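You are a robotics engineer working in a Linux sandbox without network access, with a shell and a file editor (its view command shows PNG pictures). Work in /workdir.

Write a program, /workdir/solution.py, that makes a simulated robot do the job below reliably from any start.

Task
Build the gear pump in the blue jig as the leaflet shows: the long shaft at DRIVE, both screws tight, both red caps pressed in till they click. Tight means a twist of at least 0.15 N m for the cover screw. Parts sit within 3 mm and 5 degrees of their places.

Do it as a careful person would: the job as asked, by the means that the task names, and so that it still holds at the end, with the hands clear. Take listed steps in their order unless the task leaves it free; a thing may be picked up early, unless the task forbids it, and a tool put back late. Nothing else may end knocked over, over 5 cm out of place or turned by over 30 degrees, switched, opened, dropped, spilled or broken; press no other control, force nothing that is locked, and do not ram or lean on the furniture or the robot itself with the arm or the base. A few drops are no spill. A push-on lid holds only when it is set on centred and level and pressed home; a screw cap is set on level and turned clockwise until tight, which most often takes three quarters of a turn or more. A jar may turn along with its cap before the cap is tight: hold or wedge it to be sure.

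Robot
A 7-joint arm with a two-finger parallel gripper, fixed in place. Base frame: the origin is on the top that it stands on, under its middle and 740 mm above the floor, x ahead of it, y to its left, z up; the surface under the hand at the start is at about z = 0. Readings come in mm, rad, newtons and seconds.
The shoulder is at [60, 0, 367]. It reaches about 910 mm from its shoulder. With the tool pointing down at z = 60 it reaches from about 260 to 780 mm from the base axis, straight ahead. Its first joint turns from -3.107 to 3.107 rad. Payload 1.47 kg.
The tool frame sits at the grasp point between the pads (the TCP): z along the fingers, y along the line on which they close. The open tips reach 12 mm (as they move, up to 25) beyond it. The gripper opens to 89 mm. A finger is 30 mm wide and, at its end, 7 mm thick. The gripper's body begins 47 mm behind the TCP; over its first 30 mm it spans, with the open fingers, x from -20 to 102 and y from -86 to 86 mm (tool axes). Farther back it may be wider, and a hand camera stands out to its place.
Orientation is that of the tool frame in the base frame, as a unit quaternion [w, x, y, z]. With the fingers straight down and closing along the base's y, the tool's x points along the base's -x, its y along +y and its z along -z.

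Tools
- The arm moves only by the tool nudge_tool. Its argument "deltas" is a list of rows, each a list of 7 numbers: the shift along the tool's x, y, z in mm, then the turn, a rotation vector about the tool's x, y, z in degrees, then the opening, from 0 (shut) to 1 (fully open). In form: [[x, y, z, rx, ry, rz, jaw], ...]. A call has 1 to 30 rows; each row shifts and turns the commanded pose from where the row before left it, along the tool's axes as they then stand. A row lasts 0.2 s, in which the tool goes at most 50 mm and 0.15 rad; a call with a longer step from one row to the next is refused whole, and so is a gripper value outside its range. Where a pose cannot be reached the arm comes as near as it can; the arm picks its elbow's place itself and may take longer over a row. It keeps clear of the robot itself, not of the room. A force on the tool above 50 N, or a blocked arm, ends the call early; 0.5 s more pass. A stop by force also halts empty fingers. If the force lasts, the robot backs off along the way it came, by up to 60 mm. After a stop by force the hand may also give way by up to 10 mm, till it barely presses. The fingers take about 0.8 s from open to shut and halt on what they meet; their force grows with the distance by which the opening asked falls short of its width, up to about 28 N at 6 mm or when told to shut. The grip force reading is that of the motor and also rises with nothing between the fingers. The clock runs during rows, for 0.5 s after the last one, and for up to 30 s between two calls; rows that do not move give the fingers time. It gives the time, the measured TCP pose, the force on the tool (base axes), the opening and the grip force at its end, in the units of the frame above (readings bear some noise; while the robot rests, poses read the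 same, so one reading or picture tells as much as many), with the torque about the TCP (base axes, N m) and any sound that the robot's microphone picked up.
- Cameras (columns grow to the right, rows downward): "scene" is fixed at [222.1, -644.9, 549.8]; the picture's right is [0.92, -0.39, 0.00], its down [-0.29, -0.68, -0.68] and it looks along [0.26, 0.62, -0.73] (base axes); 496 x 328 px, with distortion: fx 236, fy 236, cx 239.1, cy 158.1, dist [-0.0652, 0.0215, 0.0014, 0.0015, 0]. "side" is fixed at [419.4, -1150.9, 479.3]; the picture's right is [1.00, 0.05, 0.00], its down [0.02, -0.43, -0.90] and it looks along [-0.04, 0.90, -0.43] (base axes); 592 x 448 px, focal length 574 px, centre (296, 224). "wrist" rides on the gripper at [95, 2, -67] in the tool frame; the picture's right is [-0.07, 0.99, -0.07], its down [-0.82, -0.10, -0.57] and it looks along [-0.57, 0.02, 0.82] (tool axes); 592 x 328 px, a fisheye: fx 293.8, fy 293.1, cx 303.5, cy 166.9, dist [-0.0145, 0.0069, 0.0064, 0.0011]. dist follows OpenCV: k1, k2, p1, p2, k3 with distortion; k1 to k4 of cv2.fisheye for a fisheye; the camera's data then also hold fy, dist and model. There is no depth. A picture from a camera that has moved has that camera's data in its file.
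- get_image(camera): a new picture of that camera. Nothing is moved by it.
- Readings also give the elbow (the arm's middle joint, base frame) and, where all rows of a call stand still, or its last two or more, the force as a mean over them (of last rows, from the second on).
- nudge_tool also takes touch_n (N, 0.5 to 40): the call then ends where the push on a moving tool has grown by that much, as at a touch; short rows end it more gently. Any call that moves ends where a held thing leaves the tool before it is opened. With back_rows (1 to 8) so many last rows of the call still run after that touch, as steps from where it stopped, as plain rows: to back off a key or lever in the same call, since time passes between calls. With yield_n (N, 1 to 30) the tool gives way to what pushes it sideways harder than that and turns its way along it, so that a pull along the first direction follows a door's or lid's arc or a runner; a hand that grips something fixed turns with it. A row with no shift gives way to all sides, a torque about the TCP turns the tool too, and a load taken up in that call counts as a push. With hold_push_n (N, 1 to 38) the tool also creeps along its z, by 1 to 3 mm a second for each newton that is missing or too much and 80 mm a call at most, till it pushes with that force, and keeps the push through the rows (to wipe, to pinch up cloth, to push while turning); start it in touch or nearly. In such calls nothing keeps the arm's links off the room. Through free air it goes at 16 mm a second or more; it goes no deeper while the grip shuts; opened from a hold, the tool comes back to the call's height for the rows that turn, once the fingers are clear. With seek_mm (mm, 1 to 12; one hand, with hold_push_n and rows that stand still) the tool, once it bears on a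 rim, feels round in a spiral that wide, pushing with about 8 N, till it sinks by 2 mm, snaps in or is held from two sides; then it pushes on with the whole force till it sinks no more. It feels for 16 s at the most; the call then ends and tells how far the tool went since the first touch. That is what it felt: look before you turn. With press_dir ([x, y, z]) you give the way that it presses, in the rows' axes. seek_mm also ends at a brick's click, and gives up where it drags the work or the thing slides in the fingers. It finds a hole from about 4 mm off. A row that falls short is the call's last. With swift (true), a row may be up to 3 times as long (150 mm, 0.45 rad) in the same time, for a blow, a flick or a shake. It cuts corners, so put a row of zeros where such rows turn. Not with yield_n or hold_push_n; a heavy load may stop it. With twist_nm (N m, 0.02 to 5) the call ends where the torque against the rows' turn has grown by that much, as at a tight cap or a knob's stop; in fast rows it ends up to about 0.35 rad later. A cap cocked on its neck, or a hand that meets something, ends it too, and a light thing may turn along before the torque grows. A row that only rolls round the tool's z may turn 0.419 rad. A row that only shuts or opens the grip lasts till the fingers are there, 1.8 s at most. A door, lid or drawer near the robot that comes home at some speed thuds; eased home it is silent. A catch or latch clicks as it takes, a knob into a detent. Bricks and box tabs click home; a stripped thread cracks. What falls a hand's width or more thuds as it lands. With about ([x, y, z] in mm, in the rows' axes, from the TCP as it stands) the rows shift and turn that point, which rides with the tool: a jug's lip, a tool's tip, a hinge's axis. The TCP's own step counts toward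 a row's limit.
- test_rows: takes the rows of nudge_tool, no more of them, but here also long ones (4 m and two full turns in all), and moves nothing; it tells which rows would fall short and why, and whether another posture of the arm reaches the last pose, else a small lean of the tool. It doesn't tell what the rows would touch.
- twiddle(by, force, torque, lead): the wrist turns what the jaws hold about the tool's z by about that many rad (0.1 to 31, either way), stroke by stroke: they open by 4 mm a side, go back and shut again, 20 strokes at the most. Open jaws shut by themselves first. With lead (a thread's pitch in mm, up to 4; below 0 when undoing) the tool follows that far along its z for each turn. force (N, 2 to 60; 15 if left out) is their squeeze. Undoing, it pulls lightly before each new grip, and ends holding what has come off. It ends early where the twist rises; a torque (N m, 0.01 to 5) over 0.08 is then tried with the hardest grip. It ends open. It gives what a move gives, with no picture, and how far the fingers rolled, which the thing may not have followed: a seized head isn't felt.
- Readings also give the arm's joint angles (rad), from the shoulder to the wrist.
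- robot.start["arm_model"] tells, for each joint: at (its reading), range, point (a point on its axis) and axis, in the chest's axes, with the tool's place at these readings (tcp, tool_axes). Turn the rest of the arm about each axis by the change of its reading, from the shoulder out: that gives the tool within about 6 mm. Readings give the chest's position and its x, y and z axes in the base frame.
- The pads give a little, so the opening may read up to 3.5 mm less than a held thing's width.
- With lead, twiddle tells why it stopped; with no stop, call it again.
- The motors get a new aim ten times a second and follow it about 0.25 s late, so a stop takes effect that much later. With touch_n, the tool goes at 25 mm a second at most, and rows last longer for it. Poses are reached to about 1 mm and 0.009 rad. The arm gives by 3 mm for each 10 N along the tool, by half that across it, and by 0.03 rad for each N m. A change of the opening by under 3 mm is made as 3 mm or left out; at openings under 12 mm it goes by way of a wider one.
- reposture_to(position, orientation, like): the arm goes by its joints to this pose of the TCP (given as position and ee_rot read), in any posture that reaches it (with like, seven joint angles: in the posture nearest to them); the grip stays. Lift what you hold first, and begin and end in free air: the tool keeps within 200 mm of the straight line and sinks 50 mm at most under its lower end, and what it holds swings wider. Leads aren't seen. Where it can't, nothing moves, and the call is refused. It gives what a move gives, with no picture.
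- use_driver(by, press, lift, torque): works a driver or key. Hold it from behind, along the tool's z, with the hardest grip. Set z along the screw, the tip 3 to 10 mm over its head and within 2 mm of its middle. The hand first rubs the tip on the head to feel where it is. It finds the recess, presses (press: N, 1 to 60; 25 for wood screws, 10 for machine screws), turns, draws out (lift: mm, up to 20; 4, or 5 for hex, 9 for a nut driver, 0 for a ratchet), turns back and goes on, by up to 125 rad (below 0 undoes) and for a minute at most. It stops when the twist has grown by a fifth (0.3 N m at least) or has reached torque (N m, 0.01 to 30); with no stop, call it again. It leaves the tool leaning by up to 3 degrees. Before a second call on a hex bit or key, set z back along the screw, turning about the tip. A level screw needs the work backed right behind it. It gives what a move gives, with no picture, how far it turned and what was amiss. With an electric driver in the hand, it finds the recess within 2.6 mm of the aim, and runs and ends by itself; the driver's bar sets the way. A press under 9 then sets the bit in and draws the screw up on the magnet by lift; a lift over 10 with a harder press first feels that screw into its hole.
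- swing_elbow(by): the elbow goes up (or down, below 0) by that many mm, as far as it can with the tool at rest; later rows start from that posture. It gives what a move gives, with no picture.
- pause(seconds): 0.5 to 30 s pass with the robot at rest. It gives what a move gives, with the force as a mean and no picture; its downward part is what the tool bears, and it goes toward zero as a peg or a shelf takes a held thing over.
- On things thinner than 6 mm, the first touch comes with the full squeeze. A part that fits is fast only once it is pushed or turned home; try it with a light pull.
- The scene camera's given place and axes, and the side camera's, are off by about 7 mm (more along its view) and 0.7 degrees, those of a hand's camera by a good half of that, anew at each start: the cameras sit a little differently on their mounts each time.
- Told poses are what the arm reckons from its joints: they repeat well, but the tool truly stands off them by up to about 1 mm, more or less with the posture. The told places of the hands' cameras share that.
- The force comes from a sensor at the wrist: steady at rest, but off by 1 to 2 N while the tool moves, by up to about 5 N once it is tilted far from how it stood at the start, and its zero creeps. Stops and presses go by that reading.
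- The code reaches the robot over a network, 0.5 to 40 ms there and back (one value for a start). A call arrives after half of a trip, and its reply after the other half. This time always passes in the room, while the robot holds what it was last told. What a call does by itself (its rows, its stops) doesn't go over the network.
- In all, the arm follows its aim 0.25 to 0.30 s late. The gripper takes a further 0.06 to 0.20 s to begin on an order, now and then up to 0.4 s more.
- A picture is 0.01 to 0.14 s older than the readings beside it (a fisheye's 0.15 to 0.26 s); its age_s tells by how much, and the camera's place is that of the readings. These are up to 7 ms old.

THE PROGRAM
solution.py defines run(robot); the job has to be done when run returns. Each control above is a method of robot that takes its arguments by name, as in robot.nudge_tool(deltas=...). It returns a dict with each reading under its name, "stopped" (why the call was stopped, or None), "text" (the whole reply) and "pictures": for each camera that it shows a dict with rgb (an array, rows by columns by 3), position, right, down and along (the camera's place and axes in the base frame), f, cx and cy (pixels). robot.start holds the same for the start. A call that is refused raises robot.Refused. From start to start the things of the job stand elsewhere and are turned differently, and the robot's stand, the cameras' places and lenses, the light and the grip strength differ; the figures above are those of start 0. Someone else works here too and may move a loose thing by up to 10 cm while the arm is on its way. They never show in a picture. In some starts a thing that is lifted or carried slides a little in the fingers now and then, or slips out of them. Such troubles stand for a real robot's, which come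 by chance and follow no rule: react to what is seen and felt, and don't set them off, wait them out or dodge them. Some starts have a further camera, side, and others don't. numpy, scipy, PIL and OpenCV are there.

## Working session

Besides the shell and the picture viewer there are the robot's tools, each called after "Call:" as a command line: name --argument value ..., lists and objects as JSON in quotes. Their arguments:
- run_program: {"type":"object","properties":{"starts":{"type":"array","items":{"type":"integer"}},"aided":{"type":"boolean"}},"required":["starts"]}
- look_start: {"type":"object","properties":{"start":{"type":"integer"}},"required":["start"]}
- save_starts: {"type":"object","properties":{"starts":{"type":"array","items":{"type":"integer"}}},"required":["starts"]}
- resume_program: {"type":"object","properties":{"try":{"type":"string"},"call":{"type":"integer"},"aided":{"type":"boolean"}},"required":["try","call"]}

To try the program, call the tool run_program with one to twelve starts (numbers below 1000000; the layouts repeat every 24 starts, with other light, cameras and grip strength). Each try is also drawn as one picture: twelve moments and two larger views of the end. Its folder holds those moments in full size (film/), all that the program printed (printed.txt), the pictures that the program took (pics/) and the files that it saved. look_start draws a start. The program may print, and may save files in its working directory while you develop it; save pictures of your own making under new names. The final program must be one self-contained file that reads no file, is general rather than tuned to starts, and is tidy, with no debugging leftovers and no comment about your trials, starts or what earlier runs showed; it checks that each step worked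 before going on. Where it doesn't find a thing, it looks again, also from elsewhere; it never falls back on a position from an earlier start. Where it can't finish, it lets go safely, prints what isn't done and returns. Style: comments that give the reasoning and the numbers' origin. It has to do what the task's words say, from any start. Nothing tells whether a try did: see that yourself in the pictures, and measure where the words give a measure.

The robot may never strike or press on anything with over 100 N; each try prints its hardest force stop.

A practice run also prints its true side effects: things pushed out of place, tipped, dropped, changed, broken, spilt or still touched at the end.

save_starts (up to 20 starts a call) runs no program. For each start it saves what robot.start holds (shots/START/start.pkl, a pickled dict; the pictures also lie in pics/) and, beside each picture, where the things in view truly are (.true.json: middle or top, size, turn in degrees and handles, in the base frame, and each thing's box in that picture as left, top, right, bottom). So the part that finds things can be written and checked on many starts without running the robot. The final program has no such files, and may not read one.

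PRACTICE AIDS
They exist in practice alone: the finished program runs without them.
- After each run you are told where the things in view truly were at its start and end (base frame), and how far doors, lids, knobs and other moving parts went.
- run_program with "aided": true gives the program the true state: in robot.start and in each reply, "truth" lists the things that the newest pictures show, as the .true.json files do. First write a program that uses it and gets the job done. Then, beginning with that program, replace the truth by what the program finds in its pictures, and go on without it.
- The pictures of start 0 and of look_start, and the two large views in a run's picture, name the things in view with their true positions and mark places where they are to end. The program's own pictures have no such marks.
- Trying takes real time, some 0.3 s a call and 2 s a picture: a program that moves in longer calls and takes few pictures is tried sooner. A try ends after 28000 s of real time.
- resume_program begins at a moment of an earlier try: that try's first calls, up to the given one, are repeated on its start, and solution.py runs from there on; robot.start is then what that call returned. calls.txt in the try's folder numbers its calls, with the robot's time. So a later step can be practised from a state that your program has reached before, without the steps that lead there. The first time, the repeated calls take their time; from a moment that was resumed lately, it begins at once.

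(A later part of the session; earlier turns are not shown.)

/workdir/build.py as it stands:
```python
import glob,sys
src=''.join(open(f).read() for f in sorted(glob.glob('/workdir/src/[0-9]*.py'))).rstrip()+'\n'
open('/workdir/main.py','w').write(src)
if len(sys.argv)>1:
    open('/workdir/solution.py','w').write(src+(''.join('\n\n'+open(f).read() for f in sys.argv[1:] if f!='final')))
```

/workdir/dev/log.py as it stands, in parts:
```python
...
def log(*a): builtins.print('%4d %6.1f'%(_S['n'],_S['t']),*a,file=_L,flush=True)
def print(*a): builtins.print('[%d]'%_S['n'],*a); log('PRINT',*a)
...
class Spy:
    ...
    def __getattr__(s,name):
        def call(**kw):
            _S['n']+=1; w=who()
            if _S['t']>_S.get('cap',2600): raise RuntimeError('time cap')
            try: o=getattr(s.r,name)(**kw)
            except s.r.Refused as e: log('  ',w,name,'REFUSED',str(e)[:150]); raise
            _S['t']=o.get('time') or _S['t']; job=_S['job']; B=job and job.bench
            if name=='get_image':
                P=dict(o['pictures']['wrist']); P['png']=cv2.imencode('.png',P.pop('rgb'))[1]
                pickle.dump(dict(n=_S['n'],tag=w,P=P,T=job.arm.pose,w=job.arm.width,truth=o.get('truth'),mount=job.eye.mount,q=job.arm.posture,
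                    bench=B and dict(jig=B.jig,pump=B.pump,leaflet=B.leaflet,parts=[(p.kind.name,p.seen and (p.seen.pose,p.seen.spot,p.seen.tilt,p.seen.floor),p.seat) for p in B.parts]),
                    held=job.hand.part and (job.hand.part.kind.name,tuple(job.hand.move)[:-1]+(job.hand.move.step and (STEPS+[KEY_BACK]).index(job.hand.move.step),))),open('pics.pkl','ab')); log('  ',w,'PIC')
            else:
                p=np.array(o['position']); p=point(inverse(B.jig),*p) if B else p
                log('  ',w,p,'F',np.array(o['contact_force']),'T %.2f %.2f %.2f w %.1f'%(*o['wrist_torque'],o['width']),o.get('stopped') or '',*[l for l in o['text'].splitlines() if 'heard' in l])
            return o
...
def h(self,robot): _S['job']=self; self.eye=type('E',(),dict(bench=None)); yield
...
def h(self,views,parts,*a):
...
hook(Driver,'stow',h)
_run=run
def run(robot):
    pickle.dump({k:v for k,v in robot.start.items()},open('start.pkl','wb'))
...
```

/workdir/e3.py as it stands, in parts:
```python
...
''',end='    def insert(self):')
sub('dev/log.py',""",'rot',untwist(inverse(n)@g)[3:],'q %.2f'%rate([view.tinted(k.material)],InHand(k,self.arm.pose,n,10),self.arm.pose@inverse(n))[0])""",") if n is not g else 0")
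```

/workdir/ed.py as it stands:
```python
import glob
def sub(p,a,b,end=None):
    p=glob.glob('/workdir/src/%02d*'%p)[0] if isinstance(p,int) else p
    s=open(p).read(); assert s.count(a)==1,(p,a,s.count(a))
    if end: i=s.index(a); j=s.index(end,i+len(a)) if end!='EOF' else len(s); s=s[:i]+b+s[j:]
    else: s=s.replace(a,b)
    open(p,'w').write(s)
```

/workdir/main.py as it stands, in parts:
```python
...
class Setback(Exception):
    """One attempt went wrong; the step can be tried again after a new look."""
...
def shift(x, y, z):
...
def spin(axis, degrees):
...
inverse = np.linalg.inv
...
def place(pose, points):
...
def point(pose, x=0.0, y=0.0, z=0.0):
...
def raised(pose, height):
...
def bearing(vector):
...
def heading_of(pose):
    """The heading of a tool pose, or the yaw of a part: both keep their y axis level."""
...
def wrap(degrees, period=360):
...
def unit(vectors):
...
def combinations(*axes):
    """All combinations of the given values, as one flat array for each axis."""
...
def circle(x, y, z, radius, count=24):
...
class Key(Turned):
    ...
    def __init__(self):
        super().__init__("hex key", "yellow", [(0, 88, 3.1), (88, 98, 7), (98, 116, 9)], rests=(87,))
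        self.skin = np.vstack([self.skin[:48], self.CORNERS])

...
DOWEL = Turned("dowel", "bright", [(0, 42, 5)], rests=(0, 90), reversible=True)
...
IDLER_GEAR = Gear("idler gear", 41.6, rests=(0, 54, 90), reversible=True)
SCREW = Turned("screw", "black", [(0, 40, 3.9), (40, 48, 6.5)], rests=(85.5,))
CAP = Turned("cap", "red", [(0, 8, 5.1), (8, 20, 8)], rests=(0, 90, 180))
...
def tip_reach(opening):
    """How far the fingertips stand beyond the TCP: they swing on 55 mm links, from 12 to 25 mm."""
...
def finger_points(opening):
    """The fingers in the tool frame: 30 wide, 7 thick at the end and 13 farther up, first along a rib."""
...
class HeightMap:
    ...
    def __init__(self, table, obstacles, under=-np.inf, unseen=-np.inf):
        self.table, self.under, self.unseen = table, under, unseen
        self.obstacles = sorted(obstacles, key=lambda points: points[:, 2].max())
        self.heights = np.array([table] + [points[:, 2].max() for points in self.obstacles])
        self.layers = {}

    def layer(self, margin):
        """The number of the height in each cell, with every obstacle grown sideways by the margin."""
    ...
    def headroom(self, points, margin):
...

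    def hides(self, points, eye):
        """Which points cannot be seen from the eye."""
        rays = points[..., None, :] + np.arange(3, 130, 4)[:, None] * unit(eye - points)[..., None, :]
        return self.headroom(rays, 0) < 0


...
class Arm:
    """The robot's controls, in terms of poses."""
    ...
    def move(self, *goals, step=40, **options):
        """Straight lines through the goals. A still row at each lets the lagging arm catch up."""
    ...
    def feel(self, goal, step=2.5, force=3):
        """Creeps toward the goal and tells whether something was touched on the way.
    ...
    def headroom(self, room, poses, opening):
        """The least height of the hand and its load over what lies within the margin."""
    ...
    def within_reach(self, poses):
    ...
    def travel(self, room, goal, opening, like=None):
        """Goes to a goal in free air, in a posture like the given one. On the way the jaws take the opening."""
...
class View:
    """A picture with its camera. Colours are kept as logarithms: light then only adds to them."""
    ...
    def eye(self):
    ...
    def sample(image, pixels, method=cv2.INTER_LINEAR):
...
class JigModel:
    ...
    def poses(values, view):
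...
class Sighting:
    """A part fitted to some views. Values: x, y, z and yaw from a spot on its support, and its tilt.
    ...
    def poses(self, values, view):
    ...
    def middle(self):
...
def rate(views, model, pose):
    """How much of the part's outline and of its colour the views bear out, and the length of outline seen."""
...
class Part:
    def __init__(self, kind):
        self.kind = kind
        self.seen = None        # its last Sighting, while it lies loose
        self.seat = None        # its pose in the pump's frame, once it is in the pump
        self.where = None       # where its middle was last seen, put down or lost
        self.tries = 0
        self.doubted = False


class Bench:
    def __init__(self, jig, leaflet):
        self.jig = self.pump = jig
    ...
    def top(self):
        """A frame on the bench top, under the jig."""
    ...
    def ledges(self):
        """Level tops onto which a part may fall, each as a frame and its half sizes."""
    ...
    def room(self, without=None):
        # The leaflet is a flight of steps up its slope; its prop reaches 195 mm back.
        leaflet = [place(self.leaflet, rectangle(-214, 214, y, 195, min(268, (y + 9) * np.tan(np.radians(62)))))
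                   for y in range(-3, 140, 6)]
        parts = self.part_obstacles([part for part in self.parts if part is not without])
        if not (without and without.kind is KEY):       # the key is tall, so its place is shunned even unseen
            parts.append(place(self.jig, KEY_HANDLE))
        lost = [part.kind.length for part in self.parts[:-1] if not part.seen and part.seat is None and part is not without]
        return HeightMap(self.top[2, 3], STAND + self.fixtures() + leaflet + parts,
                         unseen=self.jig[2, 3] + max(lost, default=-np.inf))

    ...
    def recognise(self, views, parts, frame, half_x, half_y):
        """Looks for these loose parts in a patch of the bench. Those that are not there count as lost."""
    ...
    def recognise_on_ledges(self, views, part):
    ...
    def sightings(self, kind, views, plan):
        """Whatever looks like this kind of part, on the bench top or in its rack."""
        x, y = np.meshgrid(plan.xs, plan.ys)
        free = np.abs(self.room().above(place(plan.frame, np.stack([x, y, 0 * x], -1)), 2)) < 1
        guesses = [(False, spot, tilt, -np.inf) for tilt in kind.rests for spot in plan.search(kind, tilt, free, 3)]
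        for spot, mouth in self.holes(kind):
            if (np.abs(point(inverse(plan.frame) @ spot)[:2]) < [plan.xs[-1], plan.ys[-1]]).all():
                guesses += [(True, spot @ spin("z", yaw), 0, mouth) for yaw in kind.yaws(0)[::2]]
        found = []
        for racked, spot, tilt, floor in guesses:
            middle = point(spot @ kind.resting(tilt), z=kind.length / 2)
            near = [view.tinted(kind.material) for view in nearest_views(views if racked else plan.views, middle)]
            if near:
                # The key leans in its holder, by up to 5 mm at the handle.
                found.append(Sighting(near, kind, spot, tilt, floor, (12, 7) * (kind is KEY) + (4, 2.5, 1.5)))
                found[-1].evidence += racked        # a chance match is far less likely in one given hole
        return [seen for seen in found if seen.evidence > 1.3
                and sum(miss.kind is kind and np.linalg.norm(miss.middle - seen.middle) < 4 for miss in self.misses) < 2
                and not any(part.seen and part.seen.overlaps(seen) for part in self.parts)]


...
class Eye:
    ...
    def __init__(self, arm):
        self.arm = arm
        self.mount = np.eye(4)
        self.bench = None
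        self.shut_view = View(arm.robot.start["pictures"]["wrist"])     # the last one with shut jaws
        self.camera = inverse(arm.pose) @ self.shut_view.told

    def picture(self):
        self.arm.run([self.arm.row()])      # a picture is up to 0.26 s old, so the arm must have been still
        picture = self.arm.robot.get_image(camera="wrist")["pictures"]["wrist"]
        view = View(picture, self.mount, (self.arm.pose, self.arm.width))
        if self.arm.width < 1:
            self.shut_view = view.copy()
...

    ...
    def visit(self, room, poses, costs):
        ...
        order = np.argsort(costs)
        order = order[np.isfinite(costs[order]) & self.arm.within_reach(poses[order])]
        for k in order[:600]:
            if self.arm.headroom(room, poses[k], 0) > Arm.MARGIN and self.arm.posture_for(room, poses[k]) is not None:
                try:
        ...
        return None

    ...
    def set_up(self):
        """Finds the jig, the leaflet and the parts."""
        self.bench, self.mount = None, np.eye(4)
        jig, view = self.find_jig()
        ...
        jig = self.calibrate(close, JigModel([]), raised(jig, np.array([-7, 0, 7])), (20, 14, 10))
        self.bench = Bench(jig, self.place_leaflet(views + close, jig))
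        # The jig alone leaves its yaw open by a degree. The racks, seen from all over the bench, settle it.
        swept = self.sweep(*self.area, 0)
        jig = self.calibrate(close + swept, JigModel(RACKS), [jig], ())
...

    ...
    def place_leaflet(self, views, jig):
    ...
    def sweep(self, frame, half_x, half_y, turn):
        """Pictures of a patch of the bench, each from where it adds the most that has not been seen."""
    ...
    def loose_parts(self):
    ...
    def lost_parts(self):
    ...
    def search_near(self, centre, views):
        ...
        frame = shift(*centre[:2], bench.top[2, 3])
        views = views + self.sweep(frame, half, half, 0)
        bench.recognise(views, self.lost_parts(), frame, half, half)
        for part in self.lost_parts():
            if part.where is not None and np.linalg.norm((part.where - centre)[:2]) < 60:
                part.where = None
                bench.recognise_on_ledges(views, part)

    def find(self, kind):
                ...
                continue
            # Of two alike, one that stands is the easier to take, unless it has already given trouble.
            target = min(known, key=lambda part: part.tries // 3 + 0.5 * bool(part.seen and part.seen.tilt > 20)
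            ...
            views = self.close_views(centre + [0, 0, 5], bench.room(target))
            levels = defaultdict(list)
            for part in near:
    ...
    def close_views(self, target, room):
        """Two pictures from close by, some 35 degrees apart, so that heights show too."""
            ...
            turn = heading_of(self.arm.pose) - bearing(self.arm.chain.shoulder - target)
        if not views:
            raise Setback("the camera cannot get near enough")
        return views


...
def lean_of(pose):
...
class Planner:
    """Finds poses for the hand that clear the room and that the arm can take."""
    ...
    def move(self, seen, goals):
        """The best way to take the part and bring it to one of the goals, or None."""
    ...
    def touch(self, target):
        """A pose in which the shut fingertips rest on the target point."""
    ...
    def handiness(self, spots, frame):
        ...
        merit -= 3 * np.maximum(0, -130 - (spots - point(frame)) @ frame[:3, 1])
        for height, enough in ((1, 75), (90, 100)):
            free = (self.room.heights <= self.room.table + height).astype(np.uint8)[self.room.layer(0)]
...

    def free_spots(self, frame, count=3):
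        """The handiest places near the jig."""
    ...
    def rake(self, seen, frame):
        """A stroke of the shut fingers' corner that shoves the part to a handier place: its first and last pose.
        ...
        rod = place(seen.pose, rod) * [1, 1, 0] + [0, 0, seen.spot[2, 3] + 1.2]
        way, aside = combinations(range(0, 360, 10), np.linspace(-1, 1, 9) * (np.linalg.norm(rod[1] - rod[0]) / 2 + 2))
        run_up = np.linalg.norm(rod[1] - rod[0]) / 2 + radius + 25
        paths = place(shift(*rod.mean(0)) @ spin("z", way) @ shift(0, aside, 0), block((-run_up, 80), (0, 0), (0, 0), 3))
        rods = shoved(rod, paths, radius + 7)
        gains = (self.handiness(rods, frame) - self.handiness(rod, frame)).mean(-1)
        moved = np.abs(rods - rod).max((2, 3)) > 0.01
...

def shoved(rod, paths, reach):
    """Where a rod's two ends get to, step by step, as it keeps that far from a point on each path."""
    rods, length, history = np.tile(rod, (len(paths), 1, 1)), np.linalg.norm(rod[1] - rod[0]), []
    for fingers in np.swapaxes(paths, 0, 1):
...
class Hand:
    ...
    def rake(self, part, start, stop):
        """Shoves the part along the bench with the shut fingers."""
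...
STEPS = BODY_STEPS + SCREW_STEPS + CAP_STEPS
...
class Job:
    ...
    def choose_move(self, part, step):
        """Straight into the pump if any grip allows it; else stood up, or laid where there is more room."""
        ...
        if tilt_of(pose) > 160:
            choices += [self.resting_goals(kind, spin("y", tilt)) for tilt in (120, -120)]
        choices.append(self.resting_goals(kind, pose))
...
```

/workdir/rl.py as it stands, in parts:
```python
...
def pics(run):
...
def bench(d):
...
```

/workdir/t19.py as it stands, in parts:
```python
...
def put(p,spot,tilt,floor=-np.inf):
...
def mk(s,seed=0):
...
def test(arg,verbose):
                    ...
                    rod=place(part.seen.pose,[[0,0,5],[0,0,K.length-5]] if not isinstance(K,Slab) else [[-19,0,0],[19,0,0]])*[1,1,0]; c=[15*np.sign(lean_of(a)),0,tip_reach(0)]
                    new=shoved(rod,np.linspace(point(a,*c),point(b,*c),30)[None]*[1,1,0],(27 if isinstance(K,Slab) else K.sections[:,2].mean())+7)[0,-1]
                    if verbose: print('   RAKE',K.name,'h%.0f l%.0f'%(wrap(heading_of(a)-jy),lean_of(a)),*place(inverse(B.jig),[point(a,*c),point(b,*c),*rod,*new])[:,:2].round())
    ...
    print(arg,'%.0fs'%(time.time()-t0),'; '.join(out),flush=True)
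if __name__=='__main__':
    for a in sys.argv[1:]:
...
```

```bash
cd /workdir && cat > e5.py <<'E'
from ed import sub
# height by touch
sub(7,'''        self.mount = np.eye(4)
        self.bench = None
''','''        self.mount = np.eye(4)      # the camera's true pose in the frame of its told one
        self.lift = 0               # and how much higher it then is than the pictures make it
        self.bench = None
''')
sub(7,'''        view = View(picture, self.mount, (self.arm.pose, self.arm.width))
''','''        picture = dict(picture, position=np.add(picture["position"], [0, 0, self.lift]))
        view = View(picture, self.mount, (self.arm.pose, self.arm.width))
''')
sub(7,'self.bench, self.mount = None, np.eye(4)','self.bench, self.mount, self.lift = None, np.eye(4), 0')
sub(7,'''        self.bench = Bench(jig, self.place_leaflet(views + close, jig))
        self.bench.recognise(swept, self.bench.parts, *self.area)
''','''        leaflet = self.place_leaflet(views + close, jig)
        self.lift = self.feel_jig(jig)
        self.bench = Bench(raised(jig, self.lift), raised(leaflet, self.lift))
        for view in swept:
            view.pose = raised(view.pose, self.lift)
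        self.bench.recognise(swept, self.bench.parts, *self.area)

    def feel_jig(self, jig):
        """The pictures leave the jig's height open by 3 mm. Returns how much higher the fingertips find it."""
        arm, room = self.arm, self.bench.room()
        tool = Planner(arm, room).touch(point(jig))
        arm.travel(room, raised(tool, 80), 0)
        arm.move(raised(tool, 15), step=20)
        touched = arm.feel(raised(tool, -7), step=3)
        error = arm.height - tool[2, 3]
        arm.move(raised(tool, 80))
        if not touched or abs(error) > 5:
            raise Setback("the jig was not felt where it was seen")
        return error
''')
sub(7,'''        views = views + self.sweep(frame, half, half, 0)
''','''        missed = [part for part in self.lost_parts() if part.is_near(centre)]
        for part in missed:
            part.where = None
        views = views + self.sweep(frame, half, half, 0)
''')
sub(7,'''            if part.where is not None and np.linalg.norm((part.where - centre)[:2]) < 60:
                part.where = None
                bench''','''            if part.kind in [other.kind for other in missed]:
                bench''')
sub(7,'''            # Of two alike, one''','''            # Of two alike, one on the pump goes first, then one that stands, unless it has already given trouble.
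            target = min(known, key=lambda part: part.tries // 3 - 2 * part.is_near(point(bench.pump))
                         + 0.5 * bool(part.seen and part.seen.tilt > 20)
                         + np.linalg.norm(part.where - point(self.arm.pose)) / 3000)
            target.tries += 1
            centre = target.where
            near = [part for part in self.loose_parts() if part.is_near(centre)]
            views = self.close_views(centre + [0, 0, 5], bench.room(target))
            if not views:
                target.seen = target.where = None
                continue
''',end='            levels = defaultdict')
sub(7,'''        if not views:
            raise Setback("the camera cannot get near enough")
''','')
sub(6,'''        self.doubted = False
''','''        self.doubted = False

    def is_near(self, centre):
        return self.where is not None and np.linalg.norm((self.where - centre)[:2]) < 60
''')
sub(6,'''                found[-1].evidence += racked        # a chance match is far less likely in one given hole
''','''                # A chance match is unlikely in one given hole, but any bright edge is much like a lying dowel.
                found[-1].evidence += 1 if racked else -0.7 * (kind is DOWEL and tilt > 0)
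''')
sub(2,'rests=(87,))','rests=(87, 180))')
sub(10,'for tilt in (120, -120)]','for tilt in ((120, -120) if kind is CAP else (90, -90))]')
sub('dev/log.py',"P=dict(o['pictures']['wrist']);","P=dict(o['pictures']['wrist']); P['position']=np.add(P['position'],[0,0,job.eye.lift]);")
sub('dev/log.py',"_run=run\n","def h(self,jig): r,t=yield; log('LIFT %.1f'%r)\nhook(Eye,'feel_jig',h)\n_run=run\n")
E
python3 e5.py && python3 build.py && cat > t41.py <<'E'
from rl import *
np.set_printoptions(precision=1, suppress=True, linewidth=200)
def show(B,p): print('   ',p.kind.name,p.seen and (point(inverse(B.jig),*p.seen.middle),p.seen.middle,round(p.seen.tilt),round(heading_of(p.seen.pose)),round(p.seen.evidence,1),round(p.seen.quality,2)))
D=pics('040_start47')
for a,b in ((244,267),):
    B=bench(D[251]); V=[view(d) for n,d in D.items() if a<=n<=b]
    for p in B.parts:
        if p.kind is DOWEL: p.seen=None; p.seat=None; part=p
    B.recognise_on_ledges(V,part); show(B,part)
for run,spans in (('040_start47',((1560,1583),(1584,1591),(1592,1599),(1620,1627),(1653,1660),(1661,1668))),('040_start42',((1411,1418),(1419,1426),(1427,1434),(1435,1442),(1348,1355),(1322,1329)))):
    D=pics(run)
    for a,b in spans:
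        V=[view(d) for n,d in D.items() if a<=n<=b]; B=bench(D[b]); t=time.time()
        B.recognise(V,[B.key],B.top@shift(50,-100,0),250,170); print(run,a,b,len(V),'%.0fs'%(time.time()-t),end=''); show(B,B.key)
E
python3 t41.py
```

```text
    dowel (array([158.6, -20.7,  15. ]), array([ 464.1, -385.6,   20. ]), 0, -43, np.float64(2.1), np.float64(0.48))
040_start47 1560 1583 6 1s    hex key (array([  82.9, -155.8,   48. ]), array([ 316.8, -433.5,   53. ]), 180, -29, np.float64(9.1), np.float64(0.84))
040_start47 1584 1591 2 1s    hex key (array([  83.4, -154.3,   48. ]), array([ 318.2, -432.7,   53. ]), 180, -29, np.float64(4.7), np.float64(0.56))
040_start47 1592 1599 2 1s    hex key (array([  83.6, -181.2,   48. ]), array([ 300.1, -452.6,   53. ]), 180, -29, np.float64(8.5), np.float64(0.86))
040_start47 1620 1627 2 1s    hex key (array([  83.8, -181.3,   48. ]), array([ 300.2, -452.8,   53. ]), 180, -29, np.float64(7.9), np.float64(0.88))
040_start47 1653 1660 2 1s    hex key (array([  82.9, -180.6,   48. ]), array([ 300. , -451.7,   53. ]), 180, -29, np.float64(5.3), np.float64(0.58))
040_start47 1661 1668 2 1s    hex key (array([  82.7, -180.8,   48. ]), array([ 299.7, -451.7,   53. ]), 180, -30, np.float64(8.3), np.float64(0.79))
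040_start42 1411 1418 2 1s    hex key (array([   3.6, -131.3,   48. ]), array([ 251.8, -352.7,   54.4]), 180, -32, np.float64(9.7), np.float64(0.86))
040_start42 1419 1426 2 1s    hex key (array([   3.6, -132. ,   48. ]), array([ 251.3, -353.2,   54.4]), 180, -32, np.float64(9.2), np.float64(0.82))
040_start42 1427 1434 2 1s    hex key (array([   3.2, -124. ,   48. ]), array([ 257. , -347.6,   54.4]), 180, -30, np.float64(8.5), np.float64(0.82))
040_start42 1435 1442 2 1s    hex key (array([   5.2, -123.9,   48. ]), array([ 258.4, -349. ,   54.4]), 180, -31, np.float64(6.4), np.float64(0.65))
040_start42 1348 1355 2 1s    hex key (array([   1.3, -131.5,   -3.4]), array([ 250.1, -351.2,    3.1]), 87, -57, np.float64(9.6), np.float64(0.81))
040_start42 1322 1329 2 1s    hex key (array([211.2,  43.2,  -3.4]), array([ 520. , -393.1,    3.1]), 87, 1, np.float64(7.3), np.float64(0.67))
```

```bash
cd /workdir && cat > t42.py <<'E'
from rl import *
np.set_printoptions(precision=1, suppress=True, linewidth=200)
def show(B,s): print('   ',s and (point(inverse(B.jig),*s.middle),round(s.tilt),round(bearing(s.pose[:3,2])-heading_of(B.jig)),round(s.evidence,1),round(s.quality,2)))
D=pics('040_start47'); print([n for n in D if 244<=n<=267])
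for a,b in ((244,267),):
    B=bench(D[251]); V=[view(d) for n,d in D.items() if a<=n<=b]
    for p in B.parts:
        if p.kind is DOWEL: p.seen=None; p.seat=None; part=p
    old=Sighting.__init__
    def new(s,*a,**k):
        old(s,*a,**k); show(B,s); print('          ',np.array(rate(a[0],s,s.fitted))*[10,10,1])
    Sighting.__init__=new
    B.recognise(V,[part],*B.ledges()[-1]); print('=>'); show(B,part.seen)
E
python3 t42.py; python3 rl.py 040_start47 247 251
```

```text
[247, 251, 255, 259, 263, 267]
    (array([-11.4,   1.1,  39. ]), 0, 7, np.float64(-0.4), np.float64(0.15))
           [ 1.5 10.  50.7]
    (array([11.6,  0.2, 39. ]), 0, 180, np.float64(-0.1), np.float64(0.19))
           [ 2.3  8.2 49.7]
    (array([-13.2, -14. ,  39. ]), 0, -2, np.float64(0.2), np.float64(0.23))
           [ 2.3 10.  44.2]
    (array([-12.2, -19.1,  23. ]), 90, -93, np.float64(-0.4), np.float64(0.16))
           [ 1.6 10.  71.6]
    (array([-2.3, -7.7, 23. ]), 90, 206, np.float64(0.1), np.float64(0.21))
           [ 2.1 10.  80.7]
    (array([ -1.1, -11.3,  23. ]), 90, -45, np.float64(-0.6), np.float64(0.13))
           [ 1.3 10.  76.8]
    (array([-32.8,  -9.5,  23. ]), 90, -7, np.float64(1.8), np.float64(0.43))
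           [ 4.3 10.  57.8]
    (array([-30.8,  -5.4,  23. ]), 90, -37, np.float64(-0.7), np.float64(0.1))
           [ 1.  10.  56.6]
    (array([-15.6,   2.2,  23. ]), 90, -95, np.float64(-0.6), np.float64(0.13))
           [ 1.3 10.  66.8]
    (array([-27.2,   0.4,  23. ]), 90, -9, np.float64(0.0), np.float64(0.21))
           [ 2.1 10.  69.7]
    (array([-3.2, -3.9, 23. ]), 90, 189, np.float64(0.1), np.float64(0.21))
           [ 2.1 10.  81.5]
=>
    None
```

View /workdir/v/a.png

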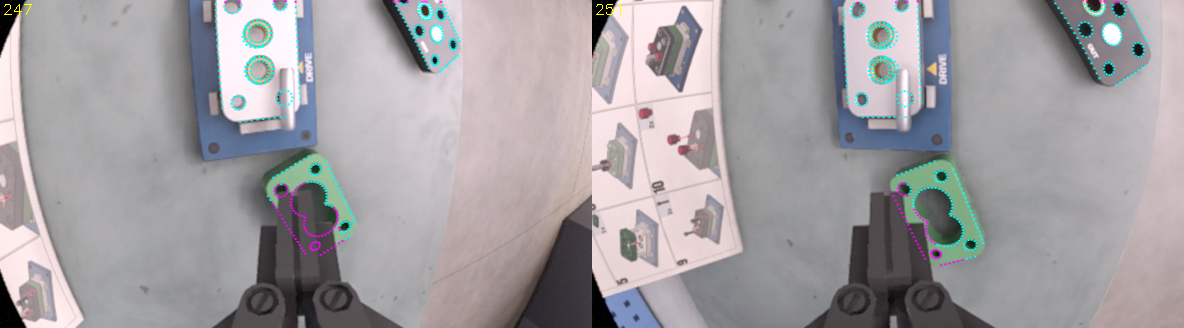

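```bash
cd /workdir && cat > e6.py <<'E'
from ed import sub
sub(6,'''but any bright edge is much like a lying dowel.
                found[-1].evidence += 1 if racked else -0.7 * (kind is DOWEL and tilt > 0)
''','''but the bench's bright edge is like a lying dowel.
                found[-1].evidence += 1 if racked else -0.7 * (kind is DOWEL and middle[2] < self.jig[2, 3])
''')
sub(6,'for part in self.parts[:-1] if not part.seen','for part in self.parts if not part.seen')
sub(7,'''        order = order[np.isfinite(costs[order]) & self.arm.within_reach(poses[order])]
''','''        high = place(poses, finger_points(0))[..., 2].min(1) > room.unseen + Arm.MARGIN
        order = order[(np.isfinite(costs) & high & self.arm.within_reach(poses))[order]]
''')
sub(3,'''    def hides(self, points, eye):''','''    def space(self, points, height):
        """The level distance from each point to the nearest thing that rises above that height."""
        if height not in self.spaces:
            free = (self.heights <= height).astype(np.uint8)[self.layer(0)]
            self.spaces[height] = cv2.distanceTransform(free, cv2.DIST_L2, 5)
        return View.sample(self.spaces[height], points[..., :2] - self.CORNER)

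    def hides(self, points, eye):''')
sub(3,'        self.layers = {}\n','        self.layers, self.spaces = {}, {}\n')
sub(8,'''        for height, enough in ((1, 75), (90, 100)):''','''        return merit + sum(np.minimum(self.room.space(spots, frame[2, 3] + height), enough)
                           for height, enough in ((1, 75), (90, 100)))

''',end='    def free_spots')
sub(8,'''        way, aside = combinations(range(0, 360, 10), np''','''        way, aside = combinations(heading_of(frame) + np.arange(0, 360, 10), np''')
sub(8,'''        rods = shoved(rod, paths, radius + 7)
''','''        rods = self.shoved(rod, radius, paths)
''')
sub(8,'''

def shoved(rod, paths, reach):''','''
    def shoved(self, rod, radius, paths):
        """Where the rod's two ends get to, step by step, as the fingers' corner goes along each path."""
        rods, length, history = np.tile(rod, (len(paths), 1, 1)), np.linalg.norm(rod[1] - rod[0]), []
        ahead, around = unit(paths[:, -1] - paths[:, 0]), circle(0, 0, 0, 2, 4)
        for fingers in np.swapaxes(paths, 0, 1):
            share = np.clip(((fingers - rods[:, 0]) * (rods[:, 1] - rods[:, 0])).sum(1) / (length ** 2 + 1e-9), 0, 1)
            weights = np.c_[1 - share, share][..., None]
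            gap = (weights * rods).sum(1) - fingers
            # Within 37 degrees of head-on, the rod sticks to the fingers instead of glancing off.
            way = np.where((unit(gap) * ahead).sum(1, keepdims=True) > 0.8, ahead, unit(gap))
            push = way * np.maximum(0, radius + 7 - np.linalg.norm(gap, axis=1, keepdims=True))
            rods = rods + weights / (weights ** 2).sum(1, keepdims=True) * push[:, None]
            rods = rods.mean(1, keepdims=True) + unit(rods - rods[:, ::-1]) * length / 2
            # An end that meets a wall slides along it.
            space = self.room.space(rods[:, :, None] + around, rod[0, 2])
            rods = rods + unit(space @ around) * np.clip(radius - space.mean(2, keepdims=True), 0, 1.5)
            history.append(rods)
        return np.stack(history, 1)


''',end='EOF')
sub('t19.py',"new=shoved(rod,np.linspace(point(a,*c),point(b,*c),30)[None]*[1,1,0],(27 if isinstance(K,Slab) else K.sections[:,2].mean())+7)[0,-1]",
 "zz=[0,0,part.seen.spot[2,3]+1.2]; rod=rod+zz; new=Planner(job.arm,room).shoved(rod,27 if isinstance(K,Slab) else K.sections[:,2].mean(),np.linspace(point(a,*c),point(b,*c),40)[None]*[1,1,0]+zz)[0,-1]")
E
python3 e6.py && python3 build.py && cat > t43.py <<'E'
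"""hard places: args kind x y yaw tilt"""
from t19 import *
np.set_printoptions(precision=0, suppress=True, linewidth=200)
def trial(s,K,x,y,yaw,tilt,verbose=False):
    job,B=mk(s); jy=heading_of(B.jig); i=next(i for i,st in enumerate(STEPS) if st.kind is K); step=STEPS[i]
    for st in STEPS[:i]:
        p=next(p for p in B.parts if p.kind is st.kind and p.seat is None); p.seen=None; p.seat=shift(*st.seat)
    part=next(p for p in B.parts if p.kind is K); put(part,B.top@shift(x,y,0)@spin('z',yaw),tilt); seq=''
    room=B.room(part); pts=place(part.seen.pose,np.vstack([K.skin,(K.skin+K.skin[::-1])/2])); pts[:,2]=B.top[2,3]+1
    if room.headroom(pts,0)<0: return None
    for k in range(6):
        try:
            m=job.choose_move(part,step)
            if m: return seq+'M'
            a,b=Planner(job.arm,room).rake(part.seen,B.top); seq+='R'
        except Setback as e: return seq+'!!'
        zz=[0,0,part.seen.spot[2,3]+1.2]; c=[15*np.sign(lean_of(a)),0,tip_reach(0)]
        rod=place(part.seen.pose,[[0,0,5],[0,0,K.length-5]] if not isinstance(K,Slab) else [[-19,0,0],[19,0,0]])*[1,1,0]+zz
        new=Planner(job.arm,room).shoved(rod,27 if isinstance(K,Slab) else K.sections[:,2].mean(),np.linspace(point(a,*c),point(b,*c),40)[None]*[1,1,0]+zz)[0,-1]
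        if verbose: print('   RAKE',K.name,'h%.0f l%.0f r%.1f'%(wrap(heading_of(a)-jy),lean_of(a),a[2,1]),*place(inverse(B.jig),[point(a,*c),point(b,*c),*rod,*new])[:,:2].round())
        M=shift(*new[0])@spin('z',bearing(new[1]-new[0])-bearing(rod[1]-rod[0]))@shift(*-rod[0]); put(part,M@part.seen.spot,part.seen.tilt)
    return seq+'!!loop'
if __name__=='__main__':
    for a in ((17,SCREW,228.2,-77,168,85.5),(17,SCREW,220.4,-79.4,173,85.5),(17,SCREW,200,-81,177,85.5),(17,SCREW,200,-81,3,85.5),(17,SCREW,220,-42,183,85.5),(14,SCREW,383,53,70,85.5),(1,IDLER_GEAR,266,-58,42,90)):
        t=time.time(); print(a[0],a[2:],trial(*a,True),'%.0fs'%(time.time()-t))
E
python3 t43.py
```

```text
   RAKE screw h-112 l-12 r0.5 [277. -82.] [148. -82.] [247. -81.] [210. -73.] [141. -72.] [171. -49.]
17 (228.2, -77, 168, 85.5) RM 2s
   RAKE screw h-130 l-12 r0.3 [255. -79.] [140. -79.] [239. -82.] [202. -77.] [127. -81.] [143. -47.]
17 (220.4, -79.4, 173, 85.5) RM 2s
17 (200, -81, 177, 85.5) M 0s
17 (200, -81, 3, 85.5) M 0s
   RAKE screw h107 l-12 r-0.5 [269. -42.] [140. -42.] [239. -41.] [201. -43.] [128. -39.] [125. -77.]
17 (220, -42, 183, 85.5) RM 1s
14 (383, 53, 70, 85.5) !! 1s
   RAKE idler gear h174 l-12 r0.0 [298. -54.] [186. -54.] [254. -69.] [278. -47.] [179. -74.] [164. -46.]
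1 (266, -58, 42, 90) RM 3s
```

```bash
cd /workdir && ls && wc -l src/*.py && cat build.py && cat dev/log.py
```

```text
__pycache__
ba0.py
base0.py
bg
build.py
dev
ds.py
e1.py
e2.py
e3.py
e4.py
e5.py
e6.py
ed.py
ev
exp0.py
fitc.py
kin0.py
lg
main.py
mont.py
mount0.npy
par
pics
rl.py
runs
rv.py
shots
solution.py
src
start0
t1.py
t10.py
t11.py
t12.py
t13.py
t14.py
t15.py
t16.py
t17.py
t18.py
t19.py
t2.py
t20.py
t21.py
t22.py
t23.py
t24.py
t25.py
t26.py
t27.py
t28.py
t29.py
t3.py
t30.py
t31.py
t32.py
t33.py
t34.py
t35.py
t36.py
t37.py
t38.py
t39.py
t4.py
t40.py
t41.py
t42.py
t43.py
t5.py
t6.py
t7.py
t8.py
t9.py
tools.py
tr.py
tv
v
   152 src/01_geometry.py
   191 src/02_parts.py
   376 src/03_robot.py
   265 src/04_camera.py
   165 src/05_search.py
   171 src/06_bench.py
   261 src/07_looking.py
   313 src/08_grips.py
   402 src/09_hand.py
   228 src/10_job.py
  2524 total
import glob,sys
src=''.join(open(f).read() for f in sorted(glob.glob('/workdir/src/[0-9]*.py'))).rstrip()+'\n'
open('/workdir/main.py','w').write(src)
if len(sys.argv)>1:
    open('/workdir/solution.py','w').write(src+(''.join('\n\n'+open(f).read() for f in sys.argv[1:] if f!='final')))
import pickle, time, sys, traceback, builtins
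np.set_printoptions(precision=1, suppress=True, linewidth=200)
_L=open('log.txt','w'); _D=[]; _S=dict(n=0,t=0,job=None,truth=None)
def log(*a): builtins.print('%4d %6.1f'%(_S['n'],_S['t']),*a,file=_L,flush=True)
def print(*a): builtins.print('[%d]'%_S['n'],*a); log('PRINT',*a)
def who():
    f=sys._getframe(2); out=[]
    while f:
        n=f.f_code.co_name
        if n not in('run','call','<lambda>','persist','build','wrapped','_run','<module>','do','<listcomp>','<genexpr>') and 'solution' in f.f_code.co_filename: out.append(n)
        f=f.f_back
    return '/'.join(out[::-1])
class Spy:
    def __init__(s,r): s.r=r; s.start=r.start; s.Refused=r.Refused
    def __getattr__(s,name):
        def call(**kw):
            _S['n']+=1; w=who()
            if _S['t']>_S.get('cap',2600): raise RuntimeError('time cap')
            try: o=getattr(s.r,name)(**kw)
            except s.r.Refused as e: log('  ',w,name,'REFUSED',str(e)[:150]); raise
            _S['t']=o.get('time') or _S['t']; job=_S['job']; B=job and job.bench
            if name=='get_image':
                P=dict(o['pictures']['wrist']); P['position']=np.add(P['position'],[0,0,job.eye.lift]); P['png']=cv2.imencode('.png',P.pop('rgb'))[1]
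                pickle.dump(dict(n=_S['n'],tag=w,P=P,T=job.arm.pose,w=job.arm.width,truth=o.get('truth'),mount=job.eye.mount,q=job.arm.posture,
                    bench=B and dict(jig=B.jig,pump=B.pump,leaflet=B.leaflet,parts=[(p.kind.name,p.seen and (p.seen.pose,p.seen.spot,p.seen.tilt,p.seen.floor),p.seat) for p in B.parts]),
                    held=job.hand.part and (job.hand.part.kind.name,tuple(job.hand.move)[:-1]+(job.hand.move.step and (STEPS+[KEY_BACK]).index(job.hand.move.step),))),open('pics.pkl','ab')); log('  ',w,'PIC')
            else:
                p=np.array(o['position']); p=point(inverse(B.jig),*p) if B else p
                log('  ',w,p,'F',np.array(o['contact_force']),'T %.2f %.2f %.2f w %.1f'%(*o['wrist_torque'],o['width']),o.get('stopped') or '',*[l for l in o['text'].splitlines() if 'heard' in l])
            return o
        return call
def hook(cls,name,fn):
    old=getattr(cls,name)
    def wrapped(self,*a,**k):
        t=time.process_time(); pre=fn(self,*a,**k); next(pre); r=old(self,*a,**k)
        try: pre.send((r,time.process_time()-t))
        except StopIteration: pass
        return r
    setattr(cls,name,wrapped)
def JP(p): return point(inverse(_S['job'].bench.jig),*p)
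def h(self,robot): _S['job']=self; self.eye=type('E',(),dict(bench=None)); yield
hook(Job,'__init__',h)
def h(self,views,parts,*a):
    r,t=yield
    log('RECOGNISE %d views %.0fs'%(len(views),t),'; '.join('%s %s'%(p.kind.name,'%s T%.0f ev%.1f'%(JP(p.seen.middle),p.seen.tilt,p.seen.evidence) if p.seen else 'LOST') for p in parts))
hook(Bench,'recognise',h)
def h(self,part,step):
    m,t=yield
    if not m: log('MOVE none %.0fs'%t); return
    a,b=m.pose@m.grip,m.goal@m.grip; jy=heading_of(self.bench.jig)
    log('MOVE %s %.0fs seat=%s pick h%.0f l%.0f place h%.0f l%.0f w%.1f open%.1f short%.1f'%(part.kind.name,t,m.step and m.step.seat,wrap(heading_of(a)-jy),lean_of(a),wrap(heading_of(b)-jy),lean_of(b),m.width,m.opening,m.short),'top in tool',point(inverse(m.grip),z=part.kind.length),JP(point(m.goal)))
hook(Job,'choose_move',h)
def h(self,view):
    g=self.move.grip; yield; n=self.move.grip; k=self.part.kind
    log('GRIP',k.name,'tip moved',point(inverse(n))-point(inverse(g))) if n is not g else 0
hook(Hand,'check_grip',h)
def h(self,views):
    sl=self.top_slab(); s=Sighting(views,sl.kind,self.pump@sl.seat,reaches=(6,3,1.5)); r,t=yield
    log('PUMP',r,untwist(inverse(self.jig)@s.fitted@inverse(sl.seat))[[0,1,2,5]],'slid',untwist(inverse(self.jig)@s.pose@inverse(sl.seat))[:2],'q %.2f'%s.quality)
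hook(Bench,'find_pump',h)
def h(self,step): r,t=yield; log('TAMP',step.kind.name,'%.1f'%r)
hook(Job,'tamp',h)
def h(self,goal,depth,step): n=_S['n']; yield; log('LOWERED',step.kind.name,'calls',_S['n']-n,'off',untwist(inverse(goal@self.move.grip)@self.arm.pose))
hook(Hand,'lower',h)
def h(self,angle,**k): r,t=yield; log('TURN',angle,'yaw %.0f depth %.1f twist %.2f'%(self.yaw-self.first,self.depth,self.twist),'F',self.arm.force,'tip',(self.tip+self.guess)[:2],'head',JP(self.mouth),r[:30])
hook(Driver,'turn',h)
def h(self): yield; log('FELT',self.tip)
hook(Driver,'feel_tip',h)
def h(self,d): yield; log('STOWED depth %.1f'%self.depth,self.arm.force)
hook(Driver,'stow',h)
def h(self,jig): r,t=yield; log('LIFT %.1f'%r)
hook(Eye,'feel_jig',h)
_run=run
def run(robot):
    pickle.dump({k:v for k,v in robot.start.items()},open('start.pkl','wb'))
    try: _run(Spy(robot))
    except Exception: print(''.join(l for l in traceback.format_exc().splitlines(True) if '^^' not in l and '~~' not in l)[-700:])
```

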